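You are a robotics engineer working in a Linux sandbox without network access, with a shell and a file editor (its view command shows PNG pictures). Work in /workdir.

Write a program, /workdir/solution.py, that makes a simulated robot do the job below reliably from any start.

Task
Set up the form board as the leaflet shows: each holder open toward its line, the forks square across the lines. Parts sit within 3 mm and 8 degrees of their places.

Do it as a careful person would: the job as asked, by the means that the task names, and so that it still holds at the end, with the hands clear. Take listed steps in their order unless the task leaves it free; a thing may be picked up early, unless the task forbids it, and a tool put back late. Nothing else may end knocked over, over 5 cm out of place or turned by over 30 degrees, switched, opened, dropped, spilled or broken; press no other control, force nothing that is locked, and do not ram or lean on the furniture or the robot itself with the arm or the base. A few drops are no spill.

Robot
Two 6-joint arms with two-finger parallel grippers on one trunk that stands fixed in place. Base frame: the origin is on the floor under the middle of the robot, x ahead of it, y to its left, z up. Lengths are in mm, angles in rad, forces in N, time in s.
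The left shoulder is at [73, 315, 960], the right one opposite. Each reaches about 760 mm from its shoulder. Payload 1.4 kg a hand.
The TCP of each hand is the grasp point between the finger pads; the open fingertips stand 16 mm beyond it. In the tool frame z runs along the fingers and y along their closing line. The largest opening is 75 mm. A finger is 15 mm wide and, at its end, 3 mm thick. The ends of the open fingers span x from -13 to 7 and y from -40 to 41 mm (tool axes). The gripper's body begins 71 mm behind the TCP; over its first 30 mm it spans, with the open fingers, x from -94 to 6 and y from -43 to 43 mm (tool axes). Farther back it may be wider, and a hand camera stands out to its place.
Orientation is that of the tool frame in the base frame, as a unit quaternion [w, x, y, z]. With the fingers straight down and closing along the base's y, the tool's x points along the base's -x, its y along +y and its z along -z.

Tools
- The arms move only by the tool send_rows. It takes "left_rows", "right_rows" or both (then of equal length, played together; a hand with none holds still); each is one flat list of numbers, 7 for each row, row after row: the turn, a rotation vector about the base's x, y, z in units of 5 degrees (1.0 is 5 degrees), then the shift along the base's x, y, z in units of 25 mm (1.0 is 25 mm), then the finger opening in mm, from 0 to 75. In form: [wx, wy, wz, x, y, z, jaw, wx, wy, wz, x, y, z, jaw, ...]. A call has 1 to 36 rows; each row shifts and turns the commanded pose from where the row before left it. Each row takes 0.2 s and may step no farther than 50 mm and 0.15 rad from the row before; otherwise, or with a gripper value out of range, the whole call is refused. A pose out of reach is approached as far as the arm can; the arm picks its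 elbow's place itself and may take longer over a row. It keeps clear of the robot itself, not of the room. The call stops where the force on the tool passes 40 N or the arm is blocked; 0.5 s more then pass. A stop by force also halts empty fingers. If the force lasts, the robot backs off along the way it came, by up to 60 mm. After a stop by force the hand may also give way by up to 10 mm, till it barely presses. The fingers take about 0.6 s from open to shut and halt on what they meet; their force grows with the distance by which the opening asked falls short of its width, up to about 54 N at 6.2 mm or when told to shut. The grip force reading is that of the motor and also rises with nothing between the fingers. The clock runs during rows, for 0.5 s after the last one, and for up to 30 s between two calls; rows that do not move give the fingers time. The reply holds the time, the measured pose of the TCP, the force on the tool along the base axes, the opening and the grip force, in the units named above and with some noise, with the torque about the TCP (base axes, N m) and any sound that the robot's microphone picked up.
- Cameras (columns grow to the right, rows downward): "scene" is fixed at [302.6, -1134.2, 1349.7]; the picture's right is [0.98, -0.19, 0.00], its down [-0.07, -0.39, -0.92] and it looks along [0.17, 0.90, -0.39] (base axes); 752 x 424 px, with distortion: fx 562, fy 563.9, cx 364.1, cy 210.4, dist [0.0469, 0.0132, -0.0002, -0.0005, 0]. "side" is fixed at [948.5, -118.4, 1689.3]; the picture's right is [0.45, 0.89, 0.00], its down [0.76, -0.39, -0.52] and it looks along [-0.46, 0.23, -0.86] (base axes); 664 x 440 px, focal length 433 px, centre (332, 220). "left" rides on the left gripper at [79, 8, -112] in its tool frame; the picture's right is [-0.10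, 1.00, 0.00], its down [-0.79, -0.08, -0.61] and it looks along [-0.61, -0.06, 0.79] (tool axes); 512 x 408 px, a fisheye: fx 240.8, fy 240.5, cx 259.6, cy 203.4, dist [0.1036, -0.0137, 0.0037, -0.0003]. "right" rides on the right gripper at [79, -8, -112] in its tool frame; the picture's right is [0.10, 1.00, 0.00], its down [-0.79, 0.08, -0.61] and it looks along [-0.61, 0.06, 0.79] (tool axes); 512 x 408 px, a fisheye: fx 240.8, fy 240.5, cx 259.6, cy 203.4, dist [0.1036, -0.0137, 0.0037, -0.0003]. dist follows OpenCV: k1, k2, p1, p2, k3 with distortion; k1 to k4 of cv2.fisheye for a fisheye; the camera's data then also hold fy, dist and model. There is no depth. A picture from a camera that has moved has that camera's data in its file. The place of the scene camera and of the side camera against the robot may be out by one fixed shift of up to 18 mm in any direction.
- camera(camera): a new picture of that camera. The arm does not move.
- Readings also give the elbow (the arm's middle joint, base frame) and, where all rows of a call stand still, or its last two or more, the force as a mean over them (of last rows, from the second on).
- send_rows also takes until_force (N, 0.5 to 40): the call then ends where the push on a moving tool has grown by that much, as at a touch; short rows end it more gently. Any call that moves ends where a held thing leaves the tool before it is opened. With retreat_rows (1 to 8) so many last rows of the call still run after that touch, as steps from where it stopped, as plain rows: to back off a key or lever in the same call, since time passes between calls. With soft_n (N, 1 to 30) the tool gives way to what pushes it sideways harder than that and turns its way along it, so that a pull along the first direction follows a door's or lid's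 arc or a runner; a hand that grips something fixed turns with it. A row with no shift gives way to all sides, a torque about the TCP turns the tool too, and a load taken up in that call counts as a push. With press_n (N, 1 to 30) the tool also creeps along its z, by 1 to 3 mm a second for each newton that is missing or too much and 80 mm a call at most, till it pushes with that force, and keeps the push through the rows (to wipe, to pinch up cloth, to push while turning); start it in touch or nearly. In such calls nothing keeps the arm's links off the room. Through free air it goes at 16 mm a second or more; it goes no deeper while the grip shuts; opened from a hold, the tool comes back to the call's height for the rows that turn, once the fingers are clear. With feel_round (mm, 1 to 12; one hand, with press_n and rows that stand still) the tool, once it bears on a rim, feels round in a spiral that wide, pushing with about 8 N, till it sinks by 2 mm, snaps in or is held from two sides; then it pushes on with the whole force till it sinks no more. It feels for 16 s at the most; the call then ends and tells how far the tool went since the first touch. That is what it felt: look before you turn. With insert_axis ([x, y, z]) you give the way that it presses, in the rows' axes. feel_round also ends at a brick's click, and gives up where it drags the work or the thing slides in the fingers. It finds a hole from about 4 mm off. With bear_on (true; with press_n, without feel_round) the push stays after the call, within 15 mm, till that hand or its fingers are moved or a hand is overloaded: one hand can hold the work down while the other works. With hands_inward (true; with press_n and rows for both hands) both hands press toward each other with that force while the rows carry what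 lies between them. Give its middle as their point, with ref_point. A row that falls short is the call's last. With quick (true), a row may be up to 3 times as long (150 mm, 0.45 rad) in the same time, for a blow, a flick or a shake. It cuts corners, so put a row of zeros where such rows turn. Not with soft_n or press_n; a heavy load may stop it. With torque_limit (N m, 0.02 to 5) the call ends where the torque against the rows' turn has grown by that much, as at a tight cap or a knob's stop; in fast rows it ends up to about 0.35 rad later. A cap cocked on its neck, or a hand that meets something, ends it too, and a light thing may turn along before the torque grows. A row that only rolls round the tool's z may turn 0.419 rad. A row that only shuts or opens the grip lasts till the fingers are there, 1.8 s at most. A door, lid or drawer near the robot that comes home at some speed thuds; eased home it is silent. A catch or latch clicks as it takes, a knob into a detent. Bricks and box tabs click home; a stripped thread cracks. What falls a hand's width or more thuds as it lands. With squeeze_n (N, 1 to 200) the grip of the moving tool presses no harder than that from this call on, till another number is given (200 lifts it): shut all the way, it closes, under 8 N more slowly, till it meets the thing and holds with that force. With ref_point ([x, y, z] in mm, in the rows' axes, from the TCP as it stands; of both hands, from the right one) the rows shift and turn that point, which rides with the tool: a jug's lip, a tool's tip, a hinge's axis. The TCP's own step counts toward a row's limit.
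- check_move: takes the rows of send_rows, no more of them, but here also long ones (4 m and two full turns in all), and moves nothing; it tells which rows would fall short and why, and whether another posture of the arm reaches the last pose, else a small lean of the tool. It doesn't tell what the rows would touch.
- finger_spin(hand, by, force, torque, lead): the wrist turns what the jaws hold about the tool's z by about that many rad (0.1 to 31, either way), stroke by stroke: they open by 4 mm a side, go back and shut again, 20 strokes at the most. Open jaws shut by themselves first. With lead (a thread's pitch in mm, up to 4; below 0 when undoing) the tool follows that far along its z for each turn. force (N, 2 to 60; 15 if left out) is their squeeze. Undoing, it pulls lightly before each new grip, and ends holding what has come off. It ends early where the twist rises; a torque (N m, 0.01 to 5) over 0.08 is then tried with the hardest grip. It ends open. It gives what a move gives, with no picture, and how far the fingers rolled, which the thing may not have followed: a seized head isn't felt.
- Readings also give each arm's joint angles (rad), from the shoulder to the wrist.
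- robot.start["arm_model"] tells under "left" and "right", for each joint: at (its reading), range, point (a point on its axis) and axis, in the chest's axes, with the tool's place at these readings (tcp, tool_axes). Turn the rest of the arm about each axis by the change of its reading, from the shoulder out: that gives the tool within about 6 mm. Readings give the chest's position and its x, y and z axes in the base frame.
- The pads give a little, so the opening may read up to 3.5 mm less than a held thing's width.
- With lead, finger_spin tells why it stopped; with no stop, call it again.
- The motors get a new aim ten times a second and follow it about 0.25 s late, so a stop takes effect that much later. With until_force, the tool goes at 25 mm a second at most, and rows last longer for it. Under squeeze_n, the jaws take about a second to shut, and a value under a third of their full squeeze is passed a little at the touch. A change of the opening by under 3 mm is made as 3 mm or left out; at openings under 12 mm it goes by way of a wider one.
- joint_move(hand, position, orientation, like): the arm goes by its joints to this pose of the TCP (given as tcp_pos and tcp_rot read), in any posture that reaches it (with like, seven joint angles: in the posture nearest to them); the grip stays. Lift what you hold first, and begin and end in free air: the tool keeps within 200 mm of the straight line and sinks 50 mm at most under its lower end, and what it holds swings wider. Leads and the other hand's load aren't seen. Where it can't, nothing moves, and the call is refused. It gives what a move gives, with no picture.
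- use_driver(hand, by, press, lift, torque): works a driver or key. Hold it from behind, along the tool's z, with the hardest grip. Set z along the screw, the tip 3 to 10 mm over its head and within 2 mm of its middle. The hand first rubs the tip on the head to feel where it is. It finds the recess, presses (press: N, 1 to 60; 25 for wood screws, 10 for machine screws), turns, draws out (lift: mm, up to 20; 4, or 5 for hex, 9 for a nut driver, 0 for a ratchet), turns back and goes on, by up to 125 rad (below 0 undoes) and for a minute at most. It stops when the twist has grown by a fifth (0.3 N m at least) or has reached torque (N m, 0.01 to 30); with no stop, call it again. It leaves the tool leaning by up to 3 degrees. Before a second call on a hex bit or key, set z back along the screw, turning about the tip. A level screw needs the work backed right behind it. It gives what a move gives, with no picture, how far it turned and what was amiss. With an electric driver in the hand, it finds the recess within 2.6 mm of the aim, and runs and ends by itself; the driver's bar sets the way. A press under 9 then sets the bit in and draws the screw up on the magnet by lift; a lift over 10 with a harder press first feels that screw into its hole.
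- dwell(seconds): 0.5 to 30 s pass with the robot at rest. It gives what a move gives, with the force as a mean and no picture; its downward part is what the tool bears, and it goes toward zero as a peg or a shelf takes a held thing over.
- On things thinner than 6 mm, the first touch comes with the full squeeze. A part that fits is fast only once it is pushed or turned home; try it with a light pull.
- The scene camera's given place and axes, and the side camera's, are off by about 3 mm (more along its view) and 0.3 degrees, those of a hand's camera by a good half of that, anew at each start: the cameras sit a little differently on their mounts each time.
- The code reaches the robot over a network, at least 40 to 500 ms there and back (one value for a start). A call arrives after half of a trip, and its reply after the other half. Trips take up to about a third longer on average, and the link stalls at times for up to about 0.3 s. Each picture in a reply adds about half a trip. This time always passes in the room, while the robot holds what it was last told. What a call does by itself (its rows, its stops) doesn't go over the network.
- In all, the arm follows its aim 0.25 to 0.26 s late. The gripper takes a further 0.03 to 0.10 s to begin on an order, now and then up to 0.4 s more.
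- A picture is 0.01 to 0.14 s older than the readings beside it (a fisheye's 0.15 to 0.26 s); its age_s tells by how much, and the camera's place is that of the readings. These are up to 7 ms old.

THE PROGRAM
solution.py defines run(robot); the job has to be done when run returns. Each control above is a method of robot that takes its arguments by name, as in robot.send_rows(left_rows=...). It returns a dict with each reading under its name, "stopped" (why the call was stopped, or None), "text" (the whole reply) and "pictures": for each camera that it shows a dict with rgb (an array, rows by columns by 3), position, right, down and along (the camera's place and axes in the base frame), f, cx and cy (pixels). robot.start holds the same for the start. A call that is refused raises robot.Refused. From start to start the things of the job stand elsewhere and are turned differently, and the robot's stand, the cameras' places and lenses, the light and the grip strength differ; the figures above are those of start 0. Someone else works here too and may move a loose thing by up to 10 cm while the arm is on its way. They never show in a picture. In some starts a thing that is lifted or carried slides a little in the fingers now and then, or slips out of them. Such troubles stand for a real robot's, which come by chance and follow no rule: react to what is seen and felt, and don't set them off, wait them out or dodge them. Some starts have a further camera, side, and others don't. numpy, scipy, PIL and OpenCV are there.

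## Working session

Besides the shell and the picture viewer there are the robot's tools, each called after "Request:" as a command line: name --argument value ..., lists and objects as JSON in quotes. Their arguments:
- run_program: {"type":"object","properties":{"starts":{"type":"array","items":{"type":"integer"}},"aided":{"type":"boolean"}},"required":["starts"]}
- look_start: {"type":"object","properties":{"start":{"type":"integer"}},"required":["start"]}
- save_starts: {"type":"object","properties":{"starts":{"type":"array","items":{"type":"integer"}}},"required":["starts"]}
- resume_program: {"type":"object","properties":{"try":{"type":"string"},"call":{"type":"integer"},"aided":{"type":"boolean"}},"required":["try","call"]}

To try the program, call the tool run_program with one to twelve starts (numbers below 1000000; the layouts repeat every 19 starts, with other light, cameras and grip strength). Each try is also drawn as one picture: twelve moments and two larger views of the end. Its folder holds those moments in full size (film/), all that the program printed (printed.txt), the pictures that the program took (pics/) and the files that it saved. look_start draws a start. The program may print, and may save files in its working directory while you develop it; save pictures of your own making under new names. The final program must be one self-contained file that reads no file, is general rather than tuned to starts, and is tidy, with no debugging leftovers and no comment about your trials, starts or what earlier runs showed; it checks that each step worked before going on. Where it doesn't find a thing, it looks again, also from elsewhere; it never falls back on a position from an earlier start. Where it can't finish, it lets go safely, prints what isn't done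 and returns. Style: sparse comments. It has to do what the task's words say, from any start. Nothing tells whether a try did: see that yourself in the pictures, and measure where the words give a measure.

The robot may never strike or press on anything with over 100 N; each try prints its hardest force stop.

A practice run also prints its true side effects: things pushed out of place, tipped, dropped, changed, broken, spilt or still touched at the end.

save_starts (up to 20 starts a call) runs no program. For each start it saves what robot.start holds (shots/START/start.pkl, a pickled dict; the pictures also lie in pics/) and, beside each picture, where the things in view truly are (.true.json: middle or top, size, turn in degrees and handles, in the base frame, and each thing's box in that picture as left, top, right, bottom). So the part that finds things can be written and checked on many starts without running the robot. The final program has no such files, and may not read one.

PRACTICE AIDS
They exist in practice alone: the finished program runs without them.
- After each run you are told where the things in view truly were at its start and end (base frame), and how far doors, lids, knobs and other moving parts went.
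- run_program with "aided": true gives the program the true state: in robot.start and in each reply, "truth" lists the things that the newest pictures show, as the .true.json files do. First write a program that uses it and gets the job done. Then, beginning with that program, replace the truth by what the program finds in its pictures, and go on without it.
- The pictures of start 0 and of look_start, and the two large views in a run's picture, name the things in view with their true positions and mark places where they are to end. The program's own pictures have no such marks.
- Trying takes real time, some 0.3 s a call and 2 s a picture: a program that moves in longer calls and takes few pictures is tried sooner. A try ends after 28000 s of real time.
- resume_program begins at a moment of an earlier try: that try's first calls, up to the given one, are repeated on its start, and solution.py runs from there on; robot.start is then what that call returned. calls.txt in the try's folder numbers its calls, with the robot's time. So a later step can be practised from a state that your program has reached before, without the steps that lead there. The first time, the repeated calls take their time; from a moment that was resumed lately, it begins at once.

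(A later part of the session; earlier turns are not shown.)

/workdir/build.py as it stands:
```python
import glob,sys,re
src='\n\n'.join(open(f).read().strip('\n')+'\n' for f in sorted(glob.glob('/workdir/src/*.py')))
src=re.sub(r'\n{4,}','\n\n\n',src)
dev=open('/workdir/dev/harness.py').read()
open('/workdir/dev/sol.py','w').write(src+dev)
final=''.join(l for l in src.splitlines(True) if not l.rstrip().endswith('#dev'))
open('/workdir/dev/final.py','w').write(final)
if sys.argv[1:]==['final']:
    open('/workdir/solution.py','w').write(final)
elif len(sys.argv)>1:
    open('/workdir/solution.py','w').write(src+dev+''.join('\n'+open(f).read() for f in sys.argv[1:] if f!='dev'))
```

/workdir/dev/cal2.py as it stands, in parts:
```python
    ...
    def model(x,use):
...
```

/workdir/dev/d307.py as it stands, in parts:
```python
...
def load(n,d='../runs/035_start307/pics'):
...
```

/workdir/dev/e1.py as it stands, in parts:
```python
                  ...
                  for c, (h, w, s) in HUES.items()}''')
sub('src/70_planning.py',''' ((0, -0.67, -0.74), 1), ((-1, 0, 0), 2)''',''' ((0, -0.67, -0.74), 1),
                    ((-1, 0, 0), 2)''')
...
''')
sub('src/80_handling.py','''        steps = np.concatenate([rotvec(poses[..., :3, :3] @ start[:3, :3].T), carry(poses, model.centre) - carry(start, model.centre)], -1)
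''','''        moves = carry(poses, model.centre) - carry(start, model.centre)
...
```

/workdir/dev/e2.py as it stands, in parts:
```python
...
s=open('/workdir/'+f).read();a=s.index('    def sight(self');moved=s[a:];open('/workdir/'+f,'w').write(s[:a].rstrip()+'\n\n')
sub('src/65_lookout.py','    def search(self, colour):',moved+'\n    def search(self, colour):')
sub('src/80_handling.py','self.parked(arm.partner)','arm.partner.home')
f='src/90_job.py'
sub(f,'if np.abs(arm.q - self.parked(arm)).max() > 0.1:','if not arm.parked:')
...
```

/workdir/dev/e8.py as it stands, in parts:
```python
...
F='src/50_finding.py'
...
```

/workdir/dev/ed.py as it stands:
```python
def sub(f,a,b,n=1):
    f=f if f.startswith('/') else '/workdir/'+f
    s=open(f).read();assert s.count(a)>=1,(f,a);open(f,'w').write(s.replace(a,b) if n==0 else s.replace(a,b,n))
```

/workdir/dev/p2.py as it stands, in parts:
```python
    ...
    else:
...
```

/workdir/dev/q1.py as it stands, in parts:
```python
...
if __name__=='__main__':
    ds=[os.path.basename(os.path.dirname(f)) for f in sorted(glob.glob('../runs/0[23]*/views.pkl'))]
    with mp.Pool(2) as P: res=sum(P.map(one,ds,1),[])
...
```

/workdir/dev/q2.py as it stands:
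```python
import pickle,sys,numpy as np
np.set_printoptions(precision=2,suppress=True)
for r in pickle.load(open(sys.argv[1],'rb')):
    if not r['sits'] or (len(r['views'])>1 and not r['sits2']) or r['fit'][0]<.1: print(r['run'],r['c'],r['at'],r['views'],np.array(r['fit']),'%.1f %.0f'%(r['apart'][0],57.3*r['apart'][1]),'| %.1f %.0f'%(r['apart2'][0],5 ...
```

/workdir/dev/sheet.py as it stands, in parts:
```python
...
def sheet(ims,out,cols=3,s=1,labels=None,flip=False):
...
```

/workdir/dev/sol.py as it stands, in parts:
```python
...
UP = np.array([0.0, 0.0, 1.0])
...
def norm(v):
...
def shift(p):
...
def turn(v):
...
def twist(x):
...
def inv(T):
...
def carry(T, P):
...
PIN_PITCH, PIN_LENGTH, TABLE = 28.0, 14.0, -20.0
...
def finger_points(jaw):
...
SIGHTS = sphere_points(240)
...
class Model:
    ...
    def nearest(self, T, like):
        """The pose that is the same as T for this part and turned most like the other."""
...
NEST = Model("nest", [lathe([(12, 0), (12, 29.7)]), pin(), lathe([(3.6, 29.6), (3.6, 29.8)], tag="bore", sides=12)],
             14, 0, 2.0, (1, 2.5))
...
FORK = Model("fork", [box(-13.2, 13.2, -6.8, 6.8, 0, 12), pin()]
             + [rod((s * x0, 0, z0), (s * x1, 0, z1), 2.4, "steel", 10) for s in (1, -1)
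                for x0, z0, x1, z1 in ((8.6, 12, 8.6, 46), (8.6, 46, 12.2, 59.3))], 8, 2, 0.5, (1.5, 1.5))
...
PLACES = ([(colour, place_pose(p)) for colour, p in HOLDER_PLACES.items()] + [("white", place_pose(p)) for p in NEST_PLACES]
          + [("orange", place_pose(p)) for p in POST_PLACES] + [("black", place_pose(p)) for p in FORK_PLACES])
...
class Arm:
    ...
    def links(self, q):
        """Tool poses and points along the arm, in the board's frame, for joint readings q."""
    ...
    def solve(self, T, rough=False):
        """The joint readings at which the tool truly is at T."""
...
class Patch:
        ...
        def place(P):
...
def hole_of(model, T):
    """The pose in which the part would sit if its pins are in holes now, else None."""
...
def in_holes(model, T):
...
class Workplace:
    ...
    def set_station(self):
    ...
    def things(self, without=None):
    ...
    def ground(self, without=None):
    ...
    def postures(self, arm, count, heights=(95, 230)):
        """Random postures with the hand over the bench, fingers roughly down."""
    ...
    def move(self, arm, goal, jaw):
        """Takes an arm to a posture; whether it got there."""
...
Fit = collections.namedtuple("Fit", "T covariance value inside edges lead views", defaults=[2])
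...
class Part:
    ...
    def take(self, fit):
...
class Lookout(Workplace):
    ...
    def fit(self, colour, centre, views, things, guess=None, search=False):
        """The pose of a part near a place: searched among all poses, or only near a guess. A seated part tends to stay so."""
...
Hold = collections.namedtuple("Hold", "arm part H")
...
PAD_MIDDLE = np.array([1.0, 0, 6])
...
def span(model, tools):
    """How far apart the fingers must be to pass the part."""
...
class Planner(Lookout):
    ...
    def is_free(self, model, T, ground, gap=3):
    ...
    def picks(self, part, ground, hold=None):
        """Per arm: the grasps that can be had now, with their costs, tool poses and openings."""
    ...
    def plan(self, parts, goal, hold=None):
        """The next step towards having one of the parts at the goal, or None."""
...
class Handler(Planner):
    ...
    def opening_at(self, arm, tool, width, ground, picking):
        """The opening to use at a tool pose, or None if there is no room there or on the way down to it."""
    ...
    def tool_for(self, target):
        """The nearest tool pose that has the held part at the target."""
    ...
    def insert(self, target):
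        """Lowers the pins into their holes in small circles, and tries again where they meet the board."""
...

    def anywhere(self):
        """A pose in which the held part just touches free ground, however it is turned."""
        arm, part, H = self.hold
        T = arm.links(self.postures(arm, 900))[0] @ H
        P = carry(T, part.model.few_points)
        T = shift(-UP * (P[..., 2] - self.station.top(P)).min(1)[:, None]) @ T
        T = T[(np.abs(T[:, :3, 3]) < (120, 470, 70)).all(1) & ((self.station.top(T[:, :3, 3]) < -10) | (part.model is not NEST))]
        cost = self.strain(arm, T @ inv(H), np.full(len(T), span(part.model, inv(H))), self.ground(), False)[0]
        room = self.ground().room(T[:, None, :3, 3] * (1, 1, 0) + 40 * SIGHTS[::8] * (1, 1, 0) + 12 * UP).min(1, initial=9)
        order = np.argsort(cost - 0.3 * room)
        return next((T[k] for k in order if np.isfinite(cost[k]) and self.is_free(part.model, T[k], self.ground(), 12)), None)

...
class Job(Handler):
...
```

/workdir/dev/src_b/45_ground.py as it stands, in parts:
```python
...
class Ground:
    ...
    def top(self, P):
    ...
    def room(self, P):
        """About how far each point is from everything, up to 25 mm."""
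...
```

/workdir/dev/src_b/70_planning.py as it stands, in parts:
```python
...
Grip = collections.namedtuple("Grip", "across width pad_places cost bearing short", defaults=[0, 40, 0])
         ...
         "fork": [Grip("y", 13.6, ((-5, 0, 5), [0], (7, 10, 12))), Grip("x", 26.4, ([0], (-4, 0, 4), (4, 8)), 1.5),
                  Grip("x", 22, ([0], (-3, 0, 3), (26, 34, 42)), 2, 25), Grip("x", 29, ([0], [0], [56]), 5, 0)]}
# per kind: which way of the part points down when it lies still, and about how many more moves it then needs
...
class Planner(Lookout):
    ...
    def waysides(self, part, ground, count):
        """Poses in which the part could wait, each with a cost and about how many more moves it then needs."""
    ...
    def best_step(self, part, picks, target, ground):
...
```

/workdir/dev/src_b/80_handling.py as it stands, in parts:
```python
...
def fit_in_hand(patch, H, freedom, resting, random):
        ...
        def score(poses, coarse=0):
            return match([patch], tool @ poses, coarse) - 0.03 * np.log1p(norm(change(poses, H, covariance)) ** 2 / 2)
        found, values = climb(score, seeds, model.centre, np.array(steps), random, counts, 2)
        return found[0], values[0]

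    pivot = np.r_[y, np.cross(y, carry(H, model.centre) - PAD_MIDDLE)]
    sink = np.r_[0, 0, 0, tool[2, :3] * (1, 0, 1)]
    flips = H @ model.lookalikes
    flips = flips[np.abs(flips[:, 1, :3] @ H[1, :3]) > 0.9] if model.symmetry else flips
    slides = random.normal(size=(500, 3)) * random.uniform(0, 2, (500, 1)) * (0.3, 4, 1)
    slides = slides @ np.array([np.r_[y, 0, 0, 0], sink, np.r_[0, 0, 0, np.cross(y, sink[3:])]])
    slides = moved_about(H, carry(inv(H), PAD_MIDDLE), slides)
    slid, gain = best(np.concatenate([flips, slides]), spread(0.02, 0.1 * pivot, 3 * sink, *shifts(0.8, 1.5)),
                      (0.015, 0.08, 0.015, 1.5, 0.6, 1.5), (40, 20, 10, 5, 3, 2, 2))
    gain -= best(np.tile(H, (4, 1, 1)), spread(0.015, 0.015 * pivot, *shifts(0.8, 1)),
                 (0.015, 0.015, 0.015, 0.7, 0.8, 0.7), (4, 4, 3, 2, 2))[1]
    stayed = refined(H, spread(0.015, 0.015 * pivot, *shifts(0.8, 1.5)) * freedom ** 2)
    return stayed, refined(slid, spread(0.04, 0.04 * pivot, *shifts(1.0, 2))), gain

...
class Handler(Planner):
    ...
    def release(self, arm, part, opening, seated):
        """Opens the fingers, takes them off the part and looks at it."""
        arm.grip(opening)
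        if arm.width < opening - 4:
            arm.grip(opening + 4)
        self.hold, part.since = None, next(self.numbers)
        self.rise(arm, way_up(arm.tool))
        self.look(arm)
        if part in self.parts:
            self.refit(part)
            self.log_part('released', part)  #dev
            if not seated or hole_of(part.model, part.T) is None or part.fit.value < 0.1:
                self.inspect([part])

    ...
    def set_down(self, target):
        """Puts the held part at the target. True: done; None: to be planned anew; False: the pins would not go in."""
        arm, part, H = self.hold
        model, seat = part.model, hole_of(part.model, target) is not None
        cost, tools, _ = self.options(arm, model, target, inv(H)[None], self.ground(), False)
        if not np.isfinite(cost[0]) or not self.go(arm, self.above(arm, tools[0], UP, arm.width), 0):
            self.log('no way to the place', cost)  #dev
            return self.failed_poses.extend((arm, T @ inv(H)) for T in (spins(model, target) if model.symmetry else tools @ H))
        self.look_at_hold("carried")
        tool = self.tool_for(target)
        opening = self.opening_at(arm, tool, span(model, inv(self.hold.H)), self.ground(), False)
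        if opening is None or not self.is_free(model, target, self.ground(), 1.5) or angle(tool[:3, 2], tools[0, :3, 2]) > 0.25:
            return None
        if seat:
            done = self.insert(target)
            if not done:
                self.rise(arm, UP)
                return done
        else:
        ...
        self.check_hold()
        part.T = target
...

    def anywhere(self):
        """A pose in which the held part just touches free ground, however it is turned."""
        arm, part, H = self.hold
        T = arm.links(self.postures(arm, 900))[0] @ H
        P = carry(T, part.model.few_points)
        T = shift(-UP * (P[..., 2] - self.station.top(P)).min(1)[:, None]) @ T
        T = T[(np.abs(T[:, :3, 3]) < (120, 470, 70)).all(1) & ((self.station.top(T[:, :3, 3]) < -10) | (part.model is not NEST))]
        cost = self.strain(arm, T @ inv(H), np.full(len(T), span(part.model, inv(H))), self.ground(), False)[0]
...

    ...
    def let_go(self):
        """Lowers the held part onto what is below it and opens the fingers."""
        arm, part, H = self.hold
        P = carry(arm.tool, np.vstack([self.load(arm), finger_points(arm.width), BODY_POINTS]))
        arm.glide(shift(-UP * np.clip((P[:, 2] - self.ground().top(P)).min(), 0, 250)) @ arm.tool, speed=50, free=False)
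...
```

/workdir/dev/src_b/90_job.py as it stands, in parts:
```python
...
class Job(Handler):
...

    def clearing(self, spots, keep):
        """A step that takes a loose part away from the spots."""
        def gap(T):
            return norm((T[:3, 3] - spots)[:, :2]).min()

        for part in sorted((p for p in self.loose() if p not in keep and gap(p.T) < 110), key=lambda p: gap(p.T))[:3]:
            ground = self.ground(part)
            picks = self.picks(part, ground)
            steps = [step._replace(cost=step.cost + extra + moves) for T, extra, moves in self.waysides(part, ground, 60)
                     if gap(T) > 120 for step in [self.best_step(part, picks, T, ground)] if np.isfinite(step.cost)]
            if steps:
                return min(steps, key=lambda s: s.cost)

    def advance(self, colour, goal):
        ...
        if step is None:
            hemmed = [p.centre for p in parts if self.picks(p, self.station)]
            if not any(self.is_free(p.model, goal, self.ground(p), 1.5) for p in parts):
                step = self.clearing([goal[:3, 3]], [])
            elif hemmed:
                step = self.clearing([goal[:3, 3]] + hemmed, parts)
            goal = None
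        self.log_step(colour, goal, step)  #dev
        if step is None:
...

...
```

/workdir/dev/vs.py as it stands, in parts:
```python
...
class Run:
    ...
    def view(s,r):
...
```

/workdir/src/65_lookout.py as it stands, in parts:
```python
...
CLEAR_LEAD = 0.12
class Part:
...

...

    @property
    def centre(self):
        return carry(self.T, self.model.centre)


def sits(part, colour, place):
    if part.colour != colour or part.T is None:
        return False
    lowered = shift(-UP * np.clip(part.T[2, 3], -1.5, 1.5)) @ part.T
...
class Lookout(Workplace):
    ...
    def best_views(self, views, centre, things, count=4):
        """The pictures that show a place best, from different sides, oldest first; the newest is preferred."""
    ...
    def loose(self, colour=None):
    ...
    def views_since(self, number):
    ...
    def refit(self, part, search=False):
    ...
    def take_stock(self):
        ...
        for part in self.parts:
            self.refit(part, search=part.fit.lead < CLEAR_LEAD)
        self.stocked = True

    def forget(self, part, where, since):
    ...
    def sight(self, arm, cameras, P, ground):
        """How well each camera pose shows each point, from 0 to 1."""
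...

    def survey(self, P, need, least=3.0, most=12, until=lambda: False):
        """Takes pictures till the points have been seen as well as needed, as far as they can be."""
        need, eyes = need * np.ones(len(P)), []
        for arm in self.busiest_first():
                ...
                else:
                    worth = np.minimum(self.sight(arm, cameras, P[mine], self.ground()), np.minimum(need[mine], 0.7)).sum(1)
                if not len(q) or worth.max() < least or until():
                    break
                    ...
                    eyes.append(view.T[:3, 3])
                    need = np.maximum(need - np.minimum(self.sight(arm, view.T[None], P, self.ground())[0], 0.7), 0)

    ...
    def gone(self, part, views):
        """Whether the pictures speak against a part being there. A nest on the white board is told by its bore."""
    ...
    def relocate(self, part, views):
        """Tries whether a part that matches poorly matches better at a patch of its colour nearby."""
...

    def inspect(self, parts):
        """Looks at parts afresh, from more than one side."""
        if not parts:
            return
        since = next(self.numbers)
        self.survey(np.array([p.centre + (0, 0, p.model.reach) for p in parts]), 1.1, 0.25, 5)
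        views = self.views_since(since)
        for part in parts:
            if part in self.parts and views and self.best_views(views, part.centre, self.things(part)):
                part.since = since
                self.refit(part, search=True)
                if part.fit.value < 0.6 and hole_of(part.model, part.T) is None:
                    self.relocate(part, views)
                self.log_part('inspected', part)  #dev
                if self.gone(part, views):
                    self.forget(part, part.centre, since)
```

View /tmp/b.png

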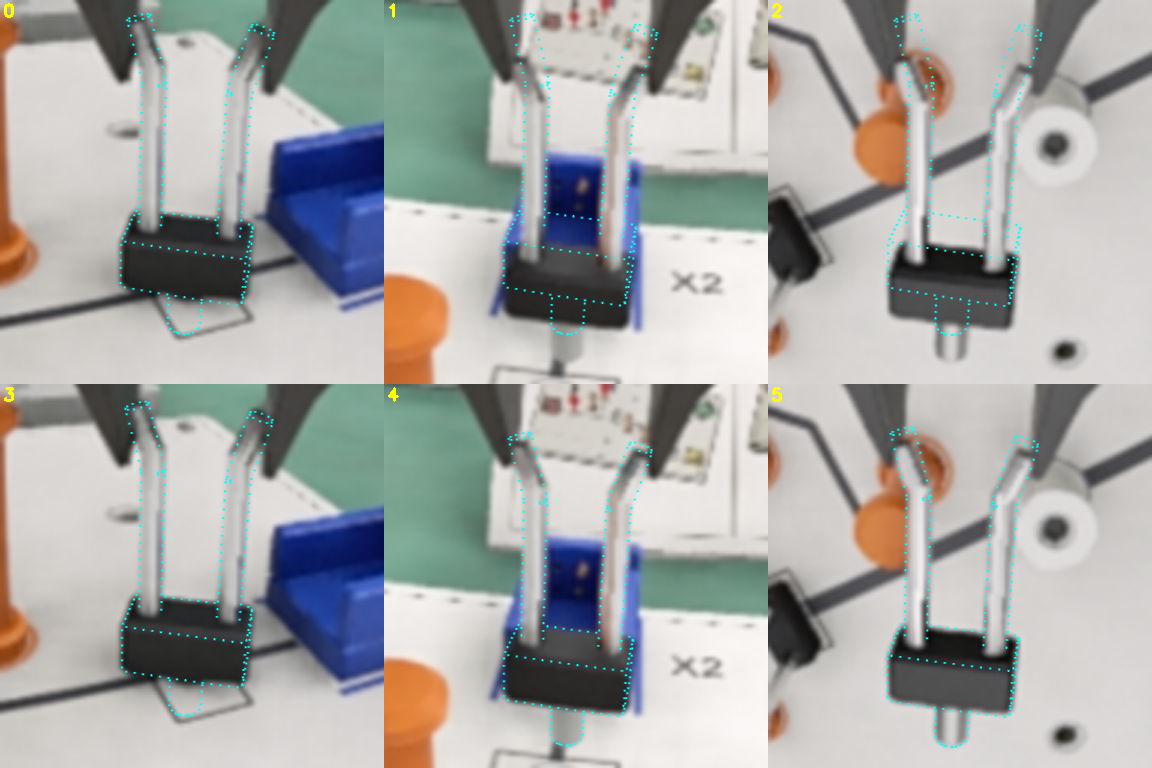

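```bash
cd /workdir/dev; cat fake.py; ls p*.py; sed -n 1,30p p3.py
```

```text
# kinematic stand-in for the robot: perfect joints, pictures are blank
from sol import *
import sys;sys.path.insert(0,'..')
from truth import start,truth
class Dry:
    class Refused(Exception): pass
    def __init__(s,n):
        s.start=start(n);s.r=dict(s.start);s.B=true_board({'truth':truth(n)});s.clock=0;s.log=[]
        s.T={h:forward(SIDE[h],np.delete(np.array(s.r[h+'_joint angles'],float),2))[0] for h in SIDE}
    def send_rows(s,**kw):
        for h in SIDE:
            if h+'_rows' in kw:
                for r in np.reshape(kw[h+'_rows'],(-1,7)):
                    s.T[h]=pose(rot(r[:3]*rad(5))@s.T[h][:3,:3],s.T[h][:3,3]+25*r[3:6]);s.clock+=.2
                s.r[h+'_joint angles']=np.insert(inverse(SIDE[h],s.T[h]),2,0);s.r[h+'_gripper_width']=r[6]
        s.clock+=.8;s.r.update(stopped=None,pictures={},clock=s.clock);return dict(s.r)
def dry_world(n):
    rb=Dry(n);w=Workplace(rb)
    for a in w.arms:
        a.root_guess=shift(a.root_in_base-rb.B);a.x[6:30]=0;a.leads*=0;a.learn_lead=lambda w:0
        def look(things=(),held=None,reply=None,a=a):
            class V: pass
            v=V();v.T=a.tool@a.given_mount;v.sure=v.placed=True;v.arm=a;a.fixes.append(0);return v
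        a.look=look
    w.set_station();return w
if __name__=='__main__':
    import time
    for n in map(int,sys.argv[1:]):
        w=dry_world(n);t=time.time();P=w.bench_points();w.survey(P,1.1,least=6)
        cov=sum(np.minimum(w.sight(v.arm,v.T[None],P,w.ground())[0],.7) for v in w.views)
        print(n,''.join(v.arm.name[0] for v in w.views),w.robot.clock,time.time()-t,len(P),(cov<.3).sum(),(cov<.8).sum(),len(FINGER_POINTS),len(BODY_POINTS))
        print(P[cov<.3][:,:2].astype(int).tolist()[:40])
p1.py
p2.py
p3.py
from p2 import *
from sheet import sheet
def why(w,p,n=8):
    g=grasps_of(p.model);ground=w.ground(p);tools=(spins(p.model,p.T)[:,None]@g.tools).reshape(-1,4,4);sp=np.tile(span(p.model,g.tools),len(tools)//len(g.tools))
    print(p.colour,p.centre,'axes',p.T[:3,:3].T.round(2).tolist())
    for arm in w.arms:
        k=np.flatnonzero((tools[:,2,2]<-.15)&(abs(tools[:,2,1])<.9));T=tools[k]
        q=arm.solve(shift(way_up(T)*np.array([0,35])[:,None,None])@T,rough=True);sl=joint_room(q).min(0);ok=sl>0
        if not ok.any(): print(arm.name,'no reach');continue
        T,k,sl,q=T[ok],k[ok],sl[ok],q[0,ok];rb=ground.room(carry(T,BODY_POINTS));body=rb.min(1)-3;link=ground.link_room(arm.links(q)[1][:,5:]).min(1)
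        fing=np.array([min(ground.room(carry(t,finger_points(s+x))+3*UP).min() for x in (0,11)) for t,s in zip(T,sp[k])])
        m=np.min([body-3,link-3,fing-3,(sl-.045)*100],0)
        for i in np.argsort(-m)[:n]: print(' ',arm.name[0],'tilt %.0f'%np.degrees(np.arccos(-T[i,2,2])),'z',T[i,:3,2].round(2),'y',T[i,:3,1].round(2),'span %.0f slack %.2f body %.0f link %.0f fing %.1f'%(sp[k[i]],sl[i],body[i],link[i],fing[i]),BODY_POINTS[rb[i].argmin()].astype(int))
if __name__=='__main__':
    d=sys.argv[1];w=scene(d);c=np.array(eval(sys.argv[2]));p=min(w.parts,key=lambda p:norm(p.centre[:2]-c));print('leaflet',w.leaflet[:2,3],np.degrees(w.leaflet[1,0]));why(w,p)
    w2=world_of('../runs/'+d)
    for v in w2.views: v.arm.replace(v,[])
    w2.leaflet=w.leaflet;w2.set_station();w2.read_views(w2.views)
    L=surface_points([LEAFLET.moved(w.leaflet)],12);L=L[np.sort(L@LEAFLET.moved(w.leaflet).normals.T+LEAFLET.moved(w.leaflet).offsets,1)[:,-2]>-.1]
    sheet([overlay(v,[(p.model,p.T)],p.centre,100,2,L) for v in w2.best_views(w2.views,p.centre,[],3)],'../v/s.png',3,1)
```

```bash
cd /workdir/dev; cat > d307e.py <<'E'
from vs import *
import d307,time
R=Run('028_start174');st=dict(R.start)
for p in st['pictures'].values(): p['rgb']=cv2.imdecode(p['rgb'],1)
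class Rb: start=st;log=print
w=Job(Rb())
for a in w.arms:
    r=[r for r in R.recs if r['arm']==a.name][-1];a.x=r['x'];a.root_guess=r['root']@inv(twist(a.x[30:36]));a.q=a.home
w.leaflet=r['leaflet'];w.set_station();print(w.leaflet[:3,3])
T0=PLACES[11][1];F=lambda T:Fit(T,np.eye(6),1,1,1,1)
w.parts=[Part(c,F(T),0) for c,T in PLACES];part=w.parts[11]
v=d307.load(557);L=w;things=w.things(part)
f=w.fit('black',carry(T0,FORK.centre),[v],things,None,True);part.take(f)
g=w.ground(part);pk=w.picks(part,g)
for a,x in pk.items(): print(a.name,len(x[0]),np.sort(x[1])[:5],[carry(G,PAD_MIDDLE).round().tolist() for G in x[0][np.argsort(x[1])[:5]]])
s=w.plan([part],T0);print('plan',s.cost,s.arm.name,carry(s.grasp,PAD_MIDDLE),s.target[:3,3])
arm=w.arms[0];H0=inv(v.tool)@f.T;part.T=None
for d in (0,8,12):
    H=H0@shift(-d*UP);w.hold=Hold(arm,part,H);arm.width=28;arm.q=arm.solve(shift(UP*35)@FORK.nearest(T0,f.T@turn(UP*.9))@inv(H0));print(arm.q)
    tool=w.tool_for(T0);print(d,'opening',w.opening_at(arm,tool,span(FORK,inv(H)),w.ground(),False),w.is_free(FORK,T0,w.ground(),1.5));w.failed_poses=[]
    t=time.time();s=w.plan([part],T0,w.hold);print('  plan',s and (s.cost,s.target[:3,3]),time.time()-t)
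    for i in range(3):
        t=time.time();a=w.anywhere();print('  anywhere',None if a is None else a[:3,2:].T.ravel(),time.time()-t)
E
OMP_NUM_THREADS=1 python3 d307e.py; python3 - <<'E'
import cv2,sys
sys.path.insert(0,'/workdir/dev')
from sheet import sheet
import glob
N=[565,572,575,578]
sheet([cv2.imread(glob.glob('/workdir/runs/035_start307/pics/%d_*.png'%n)[0])[...,::-1] for n in N],'/tmp/a.png',2,1,N,True)
E
```

```text
[237.69 -93.17   0.  ]
557 marks 12 share 0.56 [  7.89 -50.31 102.12]
right 4 [ 3.04  8.13  9.08 10.11] [[0.0, 0.0, 10.0], [0.0, 0.0, 56.0], [0.0, 0.0, 56.0], [0.0, 0.0, 56.0]]
left 12 [0.95 1.03 1.07 1.09 1.13] [[-5.0, 0.0, 12.0], [0.0, 0.0, 12.0], [0.0, 0.0, 12.0], [5.0, 0.0, 12.0], [5.0, 0.0, 12.0]]
plan 8.390476128022074 right [ 0.  0. 56.] [66. 70.  0.]
[nan nan nan nan nan nan]
0 opening None True
  plan (np.float64(0.4725075451966097), array([66., 70.,  0.])) 0.0016238689422607422
  anywhere [  -0.03    0.6     0.8  -104.62   13.39   11.5 ] 0.07569265365600586
  anywhere [   0.13    0.65    0.75 -108.12 -421.64   -9.26] 0.07577872276306152
  anywhere [  -0.02    0.52    0.85 -111.61  -13.49   12.21] 0.0675039291381836
[nan nan nan nan nan nan]
8 opening None True
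  plan (np.float64(0.5160242110238935), array([66., 70.,  0.])) 0.001653432846069336
  anywhere [   0.57   -0.34    0.75 -116.07  -24.77   10.81] 0.06853675842285156
  anywhere [   0.41    0.42    0.81  -99.54 -461.66   -8.47] 0.07468652725219727
  anywhere [   0.33   -0.46    0.83  -47.05 -427.85   -8.17] 0.07503747940063477
[nan nan nan nan nan nan]
12 opening None True
  plan (np.float64(0.5387488606040485), array([66., 70.,  0.])) 0.0022542476654052734
  anywhere [   0.2     0.57    0.8   -79.65 -391.14   -8.43] 0.07725930213928223
  anywhere [   0.32    0.51    0.8   -17.59 -393.88   -8.58] 0.07358050346374512
  anywhere [  -0.06   -0.56    0.83 -107.61 -432.52   -8.08] 0.06735038757324219
```

View /tmp/a.png

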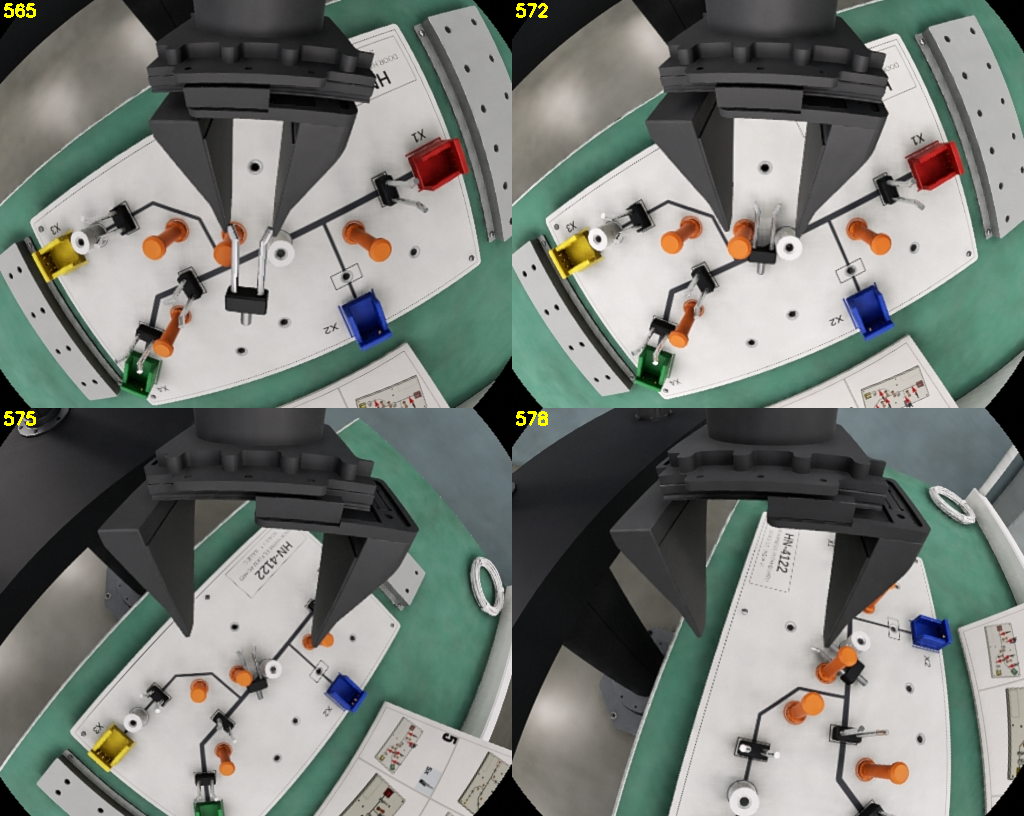

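```bash
cd /workdir/dev; python3 - <<'E'
from ed import sub
L='src/65_lookout.py'
sub(L,'''    def survey(self, P, need, least=3.0, most=12, until=lambda: False):
        """Takes pictures till the points have been seen as well as needed, as far as they can be."""
''','''    def survey(self, P, need, least=3.0, most=12, until=lambda: False, within=None):
        """Takes pictures till the points, which may lie within a part, have been seen as well as needed or as they can be."""
''')
sub(L,'''                    worth = np.minimum(self.sight(arm, cameras, P[mine], self.ground()), np.minimum(need[mine], 0.7)).sum(1)
''','''                    worth = np.minimum(self.sight(arm, cameras, P[mine], self.ground(within)), np.minimum(need[mine], 0.7)).sum(1)
''')
sub(L,'''self.sight(arm, view.T[None], P, self.ground())[0], 0.7), 0)''','''self.sight(arm, view.T[None], P, self.ground(within))[0], 0.7), 0)''')
sub(L,'''    def inspect(self, parts):
        """Looks at parts afresh, from more than one side."""
        if not parts:
            return
        since = next(self.numbers)
        self.survey(np.array([p.centre + (0, 0, p.model.reach) for p in parts]), 1.1, 0.25, 5)
        views = self.views_since(since)
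        for part in parts:
            if part in self.parts and views and self.best_views(views, part.centre, self.things(part)):
                part.since = since
                self.refit(part, search=True)
                if part.fit.value < 0.6 and hole_of(part.model, part.T) is None:
                    self.relocate(part, views)
                self.log_part('inspected', part)  #dev
                if self.gone(part, views):
                    self.forget(part, part.centre, since)
''','''    def reassess(self, part, since):
        """Fits a part to the newer pictures alone; False if they don't show it there."""
        views = self.views_since(since)
        if not views or not self.best_views(views, part.centre, self.things(part)):
            return True
        part.since = since
        self.refit(part, search=True)
        if part.fit.value < 0.6 and not in_holes(part.model, part.T):
            self.relocate(part, views)
        self.log_part('inspected', part)  #dev
        return not self.gone(part, views)

    def inspect(self, parts):
        """Looks at parts afresh, from more than one side, and once more before a part is held to have left its place."""
        if not parts:
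            return
        since = next(self.numbers)
        self.survey(np.array([p.centre + (0, 0, p.model.reach) for p in parts]), 1.1, 0.25, 5)
        for part in [p for p in parts if p in self.parts]:
            before, was_placed = part.fit._replace(T=part.T), part not in self.loose()
            there = self.reassess(part, since)
            if was_placed and (not there or part in self.loose() or part.fit.value < 0.25 and part.model is not NEST):
                part.take(before)
                self.survey(carry(part.T, part.model.centre + 7 * np.vstack([np.eye(3), -np.eye(3)[:2]])), 1.1, 1, 3, within=part)
                there = part not in self.parts or self.reassess(part, since)
            if not there:
                self.forget(part, part.centre, since)
''')
sub(L,'''    @property
    def centre(self):
        return carry(self.T, self.model.centre)
''','''    @property
    def centre(self):
        return carry(self.T, self.model.centre)

    @property
    def doubtful(self):
        return self.fit.lead < CLEAR_LEAD or self.fit.value < 0.4
''')
sub(L,'''self.refit(part, search=part.fit.lead < CLEAR_LEAD)''','''self.refit(part, search=part.doubtful)''')
H='src/80_handling.py'
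sub(H,'''self.refit(part, search=part.fit.lead < CLEAR_LEAD)''','''self.refit(part, search=part.doubtful)''')
sub(H,'''hole_of(part.model, part.T) is None or part.fit.value < 0.1''','''not in_holes(part.model, part.T) or part.fit.value < 0.1''')
sub(H,'''part.model, hole_of(part.model, target) is not None''','''part.model, in_holes(part.model, target)''')
sub(H,'''    flips = flips[np.abs(flips[:, 1, :3] @ H[1, :3]) > 0.9] if model.symmetry else flips
''','''    flips = flips[np.abs(flips[:, 1, :3] @ H[1, :3]) > 0.9] if model.symmetry else flips
    flips = flips[norm((carry(flips, model.points) - PAD_MIDDLE)[..., ::2]).min(1) < 10]
''')
sub(H,'''        """A pose in which the held part just touches free ground, however it is turned."""
        arm, part, H = self.hold
        T = arm.links(self.postures(arm, 900))[0] @ H
        P = carry(T, part.model.few_points)
        T = shift(-UP * (P[..., 2] - self.station.top(P)).min(1)[:, None]) @ T
''','''        """A pose in which the held part is just over free ground, however it is turned."""
        arm, part, H = self.hold
        tools = arm.links(self.postures(arm, 900))[0]
        P = np.hstack([carry(tools, self.load(arm)), carry(tools, finger_points(arm.width + 12)) - 3 * UP])
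        T = shift(-UP * (P[..., 2] - self.station.top(P)).min(1)[:, None]) @ tools @ H
''')
sub(H,'''        """Lowers the held part onto what is below it and opens the fingers."""
        arm, part, H = self.hold
''','''        """Takes the held part over open ground, lowers it onto what is below it and opens the fingers."""
        arm, part, H = self.hold
        q = self.postures(arm, 400, (120, 200))
        below = arm.links(q)[0][:, None, :3, 3] * (1, 1, 0) + 70 * SIGHTS[::4] * (1, 1, 0)
        level = (self.ground().top(below) < 1) & (self.station.top(below) > TABLE - 1)
        for k in np.argsort(-level.mean(1) + (self.room(arm, q, self.ground(), 75, self.load(arm)) < 14))[:3]:
            if self.move(arm, q[k], 0):
                break
''')
sub('src/70_planning.py','''Grip("x", 29, ([0], [0], [56]), 5, 0)''','''Grip("x", 29, ([0], [0], [56]), 8, 0)''')
J='src/90_job.py'
sub(J,'''    def clearing(self, spots, keep):
        """A step that takes a loose part away from the spots."""
        def gap(T):
            return norm((T[:3, 3] - spots)[:, :2]).min()

        for part in sorted((p for p in self.loose() if p not in keep and gap(p.T) < 110), key=lambda p: gap(p.T))[:3]:
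            ground = self.ground(part)
            picks = self.picks(part, ground)
            steps = [step._replace(cost=step.cost + extra + moves) for T, extra, moves in self.waysides(part, ground, 60)
                     if gap(T) > 120 for step in [self.best_step(part, picks, T, ground)] if np.isfinite(step.cost)]
            if steps:
                return min(steps, key=lambda s: s.cost)
''','''    def clearing(self, parts, spots, within, goal):
        """A step that takes one of the parts away from the spots, and not to the goal."""
        def gap(T):
            return norm((T[:3, 3] - spots)[:, :2]).min()

        for part in sorted((p for p in parts if gap(p.T) < within), key=lambda p: gap(p.T))[:3]:
            ground = self.ground(part)
            picks = self.picks(part, ground)
            steps = [step._replace(cost=step.cost + extra + moves) for T, extra, moves in self.waysides(part, ground, 60)
                     if min(gap(T), norm((T - goal)[:2, 3])) > 120
                     for step in [self.best_step(part, picks, T, ground)] if np.isfinite(step.cost)]
            if steps:
                return min(steps, key=lambda s: s.cost)

    def making_room(self, parts, goal):
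        """A step that frees the goal or one of the parts; a placed part is moved only if it hems in all of them."""
        if not any(self.is_free(p.model, goal, self.ground(p), 1.5) for p in parts):
            return self.clearing(self.loose(), [goal[:3, 3]], 110, goal)
        hemmed = [p for p in parts if self.picks(p, self.station)]
        if not hemmed:
            return None
        others = [p for p in self.loose() if p not in parts]
        step = self.clearing(others, [goal[:3, 3]] + [p.centre for p in hemmed], 110, goal)
        spots = [p.centre for p in hemmed if p.fit.value > 0.3 and p.fit.views > 1]
        if step is None and spots and not any(self.picks(p, self.ground(p)) for p in parts):
            step = self.clearing([p for p in self.parts if p not in self.loose() and p.relays < 3], spots, 60, goal)
        return step
''')
sub(J,'''            hemmed = [p.centre for p in parts if self.picks(p, self.station)]
            if not any(self.is_free(p.model, goal, self.ground(p), 1.5) for p in parts):
                step = self.clearing([goal[:3, 3]], [])
            elif hemmed:
                step = self.clearing([goal[:3, 3]] + hemmed, parts)
            goal = None
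''','''            step, goal = self.making_room(parts, goal), None
''')
E
cat ../src/45_ground.py; cd ..; python3 build.py dev; cd dev; python3 lint.py; OMP_NUM_THREADS=1 python3 d307e.py | tail -5
```

```text
# ---------------------------------------------------------------- room to move

class Ground:
    """A height map of solids and parts, widened in steps so that it tells how much room a point has."""
    LOW, CELL, SHAPE = np.array([-420.0, -760]), 1.5, np.array([620, 1014])
    STEPS = np.array([0, 1, 2, 3, 5, 8, 12, 17])
    LINK_ROOM = 45.0

    def __init__(self, things, base=None):
        self.height = np.full(self.SHAPE, -200, np.float32) if base is None else base.height.copy()
        down, high = unit((1e-6, 2e-6, -1)), 400.0
        for solids, T in things:
            corners = carry(T, np.vstack([s.vertices for s in solids]))
            (i0, j0), (i1, j1) = self.cell(corners.min(0)), self.cell(corners.max(0)) + 1
            P = np.full((i1 - i0, j1 - j0, 3), high)
            P[..., :2] = self.LOW + self.CELL * np.moveaxis(np.mgrid[i0:i1, j0:j1], 0, -1)
            top = high - depth(solids, carry(inv(T), P), down @ T[:3, :3])
            self.height[i0:i1, j0:j1] = np.maximum(self.height[i0:i1, j0:j1], top)

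    def cell(self, P):
        return np.clip((P[..., :2] - self.LOW) / self.CELL + 0.5, 0, self.SHAPE - 1).astype(np.int32)

    def index(self, P):
        cell = self.cell(P)
        return cell[..., 0] * self.SHAPE[1] + cell[..., 1]

    def widened(self):
        maps = [self.height]
        for r in list(np.diff(self.STEPS)) + [int(self.LINK_ROOM / self.CELL) - self.STEPS[-1]]:
            x, y = np.mgrid[-r:r + 1, -r:r + 1]
            maps.append(cv2.dilate(maps[-1], (np.hypot(x, y) < r + 0.45).astype(np.uint8)))
        return np.stack(maps[:-1], -1).reshape(-1, len(self.STEPS)), maps[-2].ravel(), maps[-1].ravel()

    def top(self, P):
        return self.height.ravel()[self.index(P)]

    def room(self, P):
        """About how far each point is from everything, up to 25 mm."""
        tops, widest, _ = self.widened
        k, z, reach = self.index(P), P[..., 2], self.STEPS * self.CELL
        room = np.full(z.shape, reach[-1])
        near = z - widest[k] < reach[-1]
        room[near] = np.minimum(z[near, None] - tops[k[near]], reach).max(1)
        return room

    def link_room(self, P):
        return P[..., 2] - self.widened[2][self.index(P)] - self.LINK_ROOM + 10

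    def in_sight(self, P, rays):
        """Whether the ways from the points along the rays are open."""
        ways = [P + rays * d for d in (10, 20, 32, 48, 70, 100, 140, 190)]
        return np.all([W[..., 2] > self.top(W) for W in ways], axis=0)
never read: []
undefined self top
[]
['        self.ink = np.log(rgb.min(2) + 8)', '        paper = np.minimum(a, b)[np.arange(len(k)), k] > np.log(0.45 * self.white)', '        image = np.log(cut(self.image) + 40)', '            return match([patch], tool @ poses, coarse) - 0.03 * np.log1p(norm(change(poses, H, covariance)) ** 2 / 2)'] 2516
12 opening None True
  plan (np.float64(0.5387488606040485), array([66., 70.,  0.])) 0.0029973983764648438
  anywhere [   0.2     0.57    0.8   -79.65 -391.14   -8.43] 0.10946202278137207
  anywhere [   0.32    0.51    0.8   -17.59 -393.88   -8.58] 0.11207938194274902
  anywhere [  -0.06   -0.56    0.83 -107.61 -432.52   -8.08] 0.10803985595703125
```

```bash
cd /workdir/dev; python3 - <<'E'
from ed import sub
sub('src/80_handling.py','''        for k in np.argsort(-level.mean(1) + (self.room(arm, q, self.ground(), 75, self.load(arm)) < 14))[:3]:
            if self.move(arm, q[k], 0):
                break
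''','''        order = np.argsort((self.room(arm, q, self.ground(), 75, self.load(arm)) < 14) - level.mean(1))
        with contextlib.suppress(Stopped):
            any(self.move(arm, q[k], 0) for k in order[:3])
''')
E
cd ..; python3 build.py dev; cd dev; sed -i "s#'../runs/0\[23\]\*/views.pkl'#sys.argv[3] if sys.argv[3:] else '../runs/0[23]*/views.pkl'#" q1.py; time OMP_NUM_THREADS=1 python3 q1.py q_3.pkl white,orange,red,blue,yellow,green '../runs/02[248]*/views.pkl'; python3 q2.py q_3.pkl
```

```text
white 1 98 not sits 1 from wrong 1 value pct [-0.13 -0.12 -0.06  0.1   0.17] gone 9
white 2 64 not sits 0 from wrong 0 value pct [-0.07 -0.04 -0.01  0.1   0.16] gone 2
orange 1 200 not sits 0 from wrong 0 value pct [0.31 0.36 0.52 0.79 0.87] gone 0
orange 2 132 not sits 0 from wrong 0 value pct [0.49 0.5  0.61 0.76 0.84] gone 0
red 1 43 not sits 1 from wrong 1 value pct [0.45 0.56 0.74 0.95 1.08] gone 0
red 2 26 not sits 0 from wrong 0 value pct [0.89 0.9  0.91 1.01 1.06] gone 0
blue 1 43 not sits 0 from wrong 0 value pct [0.37 0.37 0.42 0.78 0.86] gone 0
blue 2 26 not sits 0 from wrong 0 value pct [0.47 0.5  0.6  0.76 0.86] gone 0
yellow 1 50 not sits 0 from wrong 0 value pct [0.85 0.85 0.88 1.13 1.2 ] gone 0
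yellow 2 33 not sits 0 from wrong 0 value pct [0.98 0.99 1.05 1.14 1.18] gone 0
green 1 41 not sits 0 from wrong 0 value pct [0.21 0.32 0.5  0.66 0.73] gone 0
green 2 24 not sits 0 from wrong 0 value pct [0.48 0.5  0.54 0.62 0.71] gone 0
022_start140 white [ 0. 22.] [409] [-0.07 -0.04 -0.15 -0.13  1.  ] 0.3 0 | 0.3 0
022_start143 white [ 0. 22.] [368] [-0.04 -0.04 -0.01 -0.1   1.  ] 0.3 0 | 0.3 0
022_start143 white [ 0. 22.] [368, 375] [ 0.06 -0.    0.11  0.09  2.  ] 0.2 0 | 0.2 0
022_start146 white [ -90. -148.] [439] [-0.13 -0.05 -0.21 -0.15  1.  ] 0.5 0 | 0.5 0
022_start146 white [ 0. 22.] [439] [ 0.09  0.03  0.08 -0.02  1.  ] 0.2 0 | 0.2 0
022_start153 white [ 0. 22.] [341] [ 0.1  -0.05  0.31 -0.06  1.  ] 0.2 0 | 0.2 0
022_start158 white [ 0. 22.] [564] [ 0.06 -0.08  0.3  -0.12  1.  ] 0.2 0 | 0.2 0
022_start158 white [ -90. -148.] [560] [0.04 0.02 0.05 0.02 1.  ] 0.7 0 | 0.7 0
022_start158 white [ -90. -148.] [560, 562] [0.1  0.01 0.17 0.05 2.  ] 0.2 0 | 0.2 0
024_start158 white [ -90. -148.] [537] [-0.09 -0.07 -0.18 -0.07  1.  ] 0.3 0 | 0.3 0
024_start158 white [ -90. -148.] [537, 545] [ 0.06 -0.02  0.14  0.11  2.  ] 0.3 0 | 0.3 0
024_start158 white [ 0. 22.] [542] [ 0.05 -0.07  0.2  -0.19  1.  ] 0.7 0 | 0.7 0
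024_start158 white [ 0. 22.] [531] [-0.12 -0.04 -0.31 -0.12  1.  ] 0.4 0 | 0.4 0
024_start158 white [ 0. 22.] [531, 542] [-0.07 -0.06 -0.1   0.1   2.  ] 0.3 0 | 0.3 0
024_start160 white [ -90. -148.] [442, 450] [0.07 0.01 0.11 0.11 2.  ] 0.2 0 | 0.2 0
024_start160 white [ 0. 22.] [439] [ 0.01 -0.04  0.03 -0.11  1.  ] 0.2 0 | 0.2 0
024_start160 white [ 0. 22.] [439, 445] [ 0.03 -0.02  0.09  0.07  2.  ] 0.1 0 | 0.1 0
024_start160 white [ 0. 22.] [439, 442] [ 0.06 -0.01  0.13  0.07  2.  ] 0.2 0 | 0.2 0
024_start161 white [ -90. -148.] [554] [ 0.1   0.02  0.13 -0.06  1.  ] 0.2 0 | 0.2 0
024_start161 white [ 0. 22.] [546] [ 0.16 -0.    1.07  0.02  1.  ] 32.3 125 | 32.3 125
024_start161 white [ 0. 22.] [551] [ 0.07 -0.05  0.19  0.13  1.  ] 0.4 0 | 0.4 0
024_start161 white [ 0. 22.] [540, 551] [ 0.08 -0.03  0.19  0.06  2.  ] 0.4 0 | 0.4 0
024_start161 white [ 0. 22.] [540, 546] [ 0.05 -0.03  0.13  0.07  2.  ] 0.4 0 | 0.4 0
024_start165 white [ 0. 22.] [604] [ 0.09 -0.07  0.28  0.13  1.  ] 0.1 0 | 0.1 0
024_start167 white [ -90. -148.] [586] [-0.08 -0.05 -0.07 -0.1   1.  ] 0.6 0 | 0.6 0
024_start167 white [ -90. -148.] [592] [ 0.03  0.01  0.03 -0.12  1.  ] 0.6 0 | 0.6 0
028_start171 white [ 0. 22.] [529] [-0.05 -0.04 -0.02 -0.1   1.  ] 0.5 0 | 0.5 0
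028_start171 white [ 0. 22.] [529, 538] [ 0.02 -0.01  0.04  0.1   2.  ] 0.6 0 | 0.6 0
028_start171 white [ -90. -148.] [538] [0.1  0.   0.14 0.05 1.  ] 0.8 0 | 0.8 0
028_start171 white [ -90. -148.] [543] [ 0.03 -0.01  0.04  0.05  1.  ] 0.3 0 | 0.3 0
028_start172 white [ -90. -148.] [522] [0.06 0.02 0.02 0.03 1.  ] 0.7 0 | 0.7 0
028_start174 white [ 0. 22.] [501] [-0.06 -0.04 -0.16 -0.19  1.  ] 0.5 0 | 0.5 0
028_start174 white [ 0. 22.] [512] [ 0.08 -0.02  0.18 -0.06  1.  ] 0.4 0 | 0.4 0
028_start174 white [ 0. 22.] [507, 512] [ 0.03 -0.04  0.12  0.09  2.  ] 0.3 0 | 0.3 0
028_start174 white [ 0. 22.] [501, 512] [-0.02 -0.05 -0.06  0.09  2.  ] 0.4 0 | 0.4 0
028_start174 white [ -90. -148.] [515] [ 0.01 -0.05  0.07  0.09  1.  ] 0.6 0 | 0.6 0
028_start176 white [ 0. 22.] [512] [ 0.01  0.01 -0.01  0.01  1.  ] 0.2 0 | 0.2 0
028_start176 white [ 0. 22.] [509, 512] [-0.02 -0.02 -0.01  0.05  2.  ] 0.3 0 | 0.3 0
028_start178 white [ 0. 22.] [573, 587] [ 0.1  -0.02  0.22  0.16  2.  ] 0.4 0 | 0.4 0
028_start182 white [ 0. 22.] [739] [ 0.05 -0.02  0.1  -0.14  1.  ] 0.4 0 | 0.4 0
028_start182 white [ 0. 22.] [736] [-0.03 -0.04 -0.09 -0.12  1.  ] 0.5 0 | 0.5 0
028_start182 white [ 0. 22.] [736, 742] [ 0.02 -0.03  0.09  0.1   2.  ] 0.3 0 | 0.3 0
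028_start182 white [ 0. 22.] [736, 739] [-0.01 -0.03  0.01  0.04  2.  ] 0.2 0 | 0.2 0
028_start182 red [  0. 200.] [736] [0.71 0.58 0.24 0.15 1.  ] 0.3 8 | 0.3 8
real	1m40.224s
user	3m5.920s
sys	0m3.837s
```

Request:
resume_program --try "035_start307" --call 592 --aided true

```text
start 307: the program ran to its end; ended at 3241 s after 1169 calls; force stops 0; side effects: none; picture: runs/037_start307/film.png
truly, at the start (base frame, mm): clip nest middle [714.0, 158.0, 762.0], turned 51.0 degrees; clip nest middle [744.0, 338.0, 762.0], turned -105.0 degrees; guide post middle [279.0, 144.0, 776.0], turned 62.0 degrees; guide post middle [351.0, 450.0, 777.0], turned 137.0 degrees; guide post middle [670.0, 231.0, 776.0], turned -15.0 degrees; guide post middle [443.0, 223.0, 760.0], turned -23.0 degrees; routing fork middle [485.0, 312.0, 783.0], turned -90.0 degrees; routing fork middle [485.0, 258.0, 783.0], turned -90.0 degrees; routing fork middle [535.0, 312.0, 783.0], turned -90.0 degrees; routing fork middle [535.0, 258.0, 783.0], turned -90.0 degrees; routing fork middle [585.0, 312.0, 783.0], turned -90.0 degrees; connector holder middle [477.0, -307.0, 758.0], turned -1.0 degrees; connector holder middle [302.0, -312.0, 758.0], turned -172.0 degrees; connector holder middle [289.0, -447.0, 762.0], turned 60.0 degrees; connector holder middle [377.0, -491.0, 762.0], turned -26.0 degrees
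truly, at the end (base frame, mm): clip nest middle [370.0, -198.0, 768.0], turned -12.0 degrees; clip nest middle [460.0, -27.0, 768.0], turned -151.0 degrees; guide post middle [489.0, -158.0, 782.0], turned -144.0 degrees; guide post middle [485.0, 44.0, 782.0], turned 141.0 degrees; guide post middle [433.0, -62.0, 782.0], turned -19.0 degrees; guide post middle [405.0, -111.0, 782.0], turned -80.0 degrees; routing fork middle [526.0, 21.0, 783.0], turned 180.0 degrees; routing fork middle [460.0, 90.0, 783.0], turned -90.0 degrees; routing fork middle [460.0, -125.0, 783.0], turned -91.0 degrees; routing fork middle [495.0, -205.0, 783.0], turned -46.0 degrees; routing fork middle [370.0, -155.0, 783.0], turned -90.0 degrees; connector holder middle [460.0, 150.0, 768.0], turned 90.0 degrees; connector holder middle [578.0, 20.0, 768.0], turned 0.0 degrees; connector holder middle [370.0, -252.0, 768.0], turned -90.0 degrees; connector holder middle [540.0, -250.0, 768.0], turned -45.0 degrees
Not done: the white nest at (-90, -148) on the board
VERDICT BAD [('red', [0.0, 200.0], np.float64(27.3), 180), ('blue', [118.0, 70.0], np.float64(162.4), 45)] [428.71 180.  ]
calls 1169 clock 3240.6 cpu 383
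```

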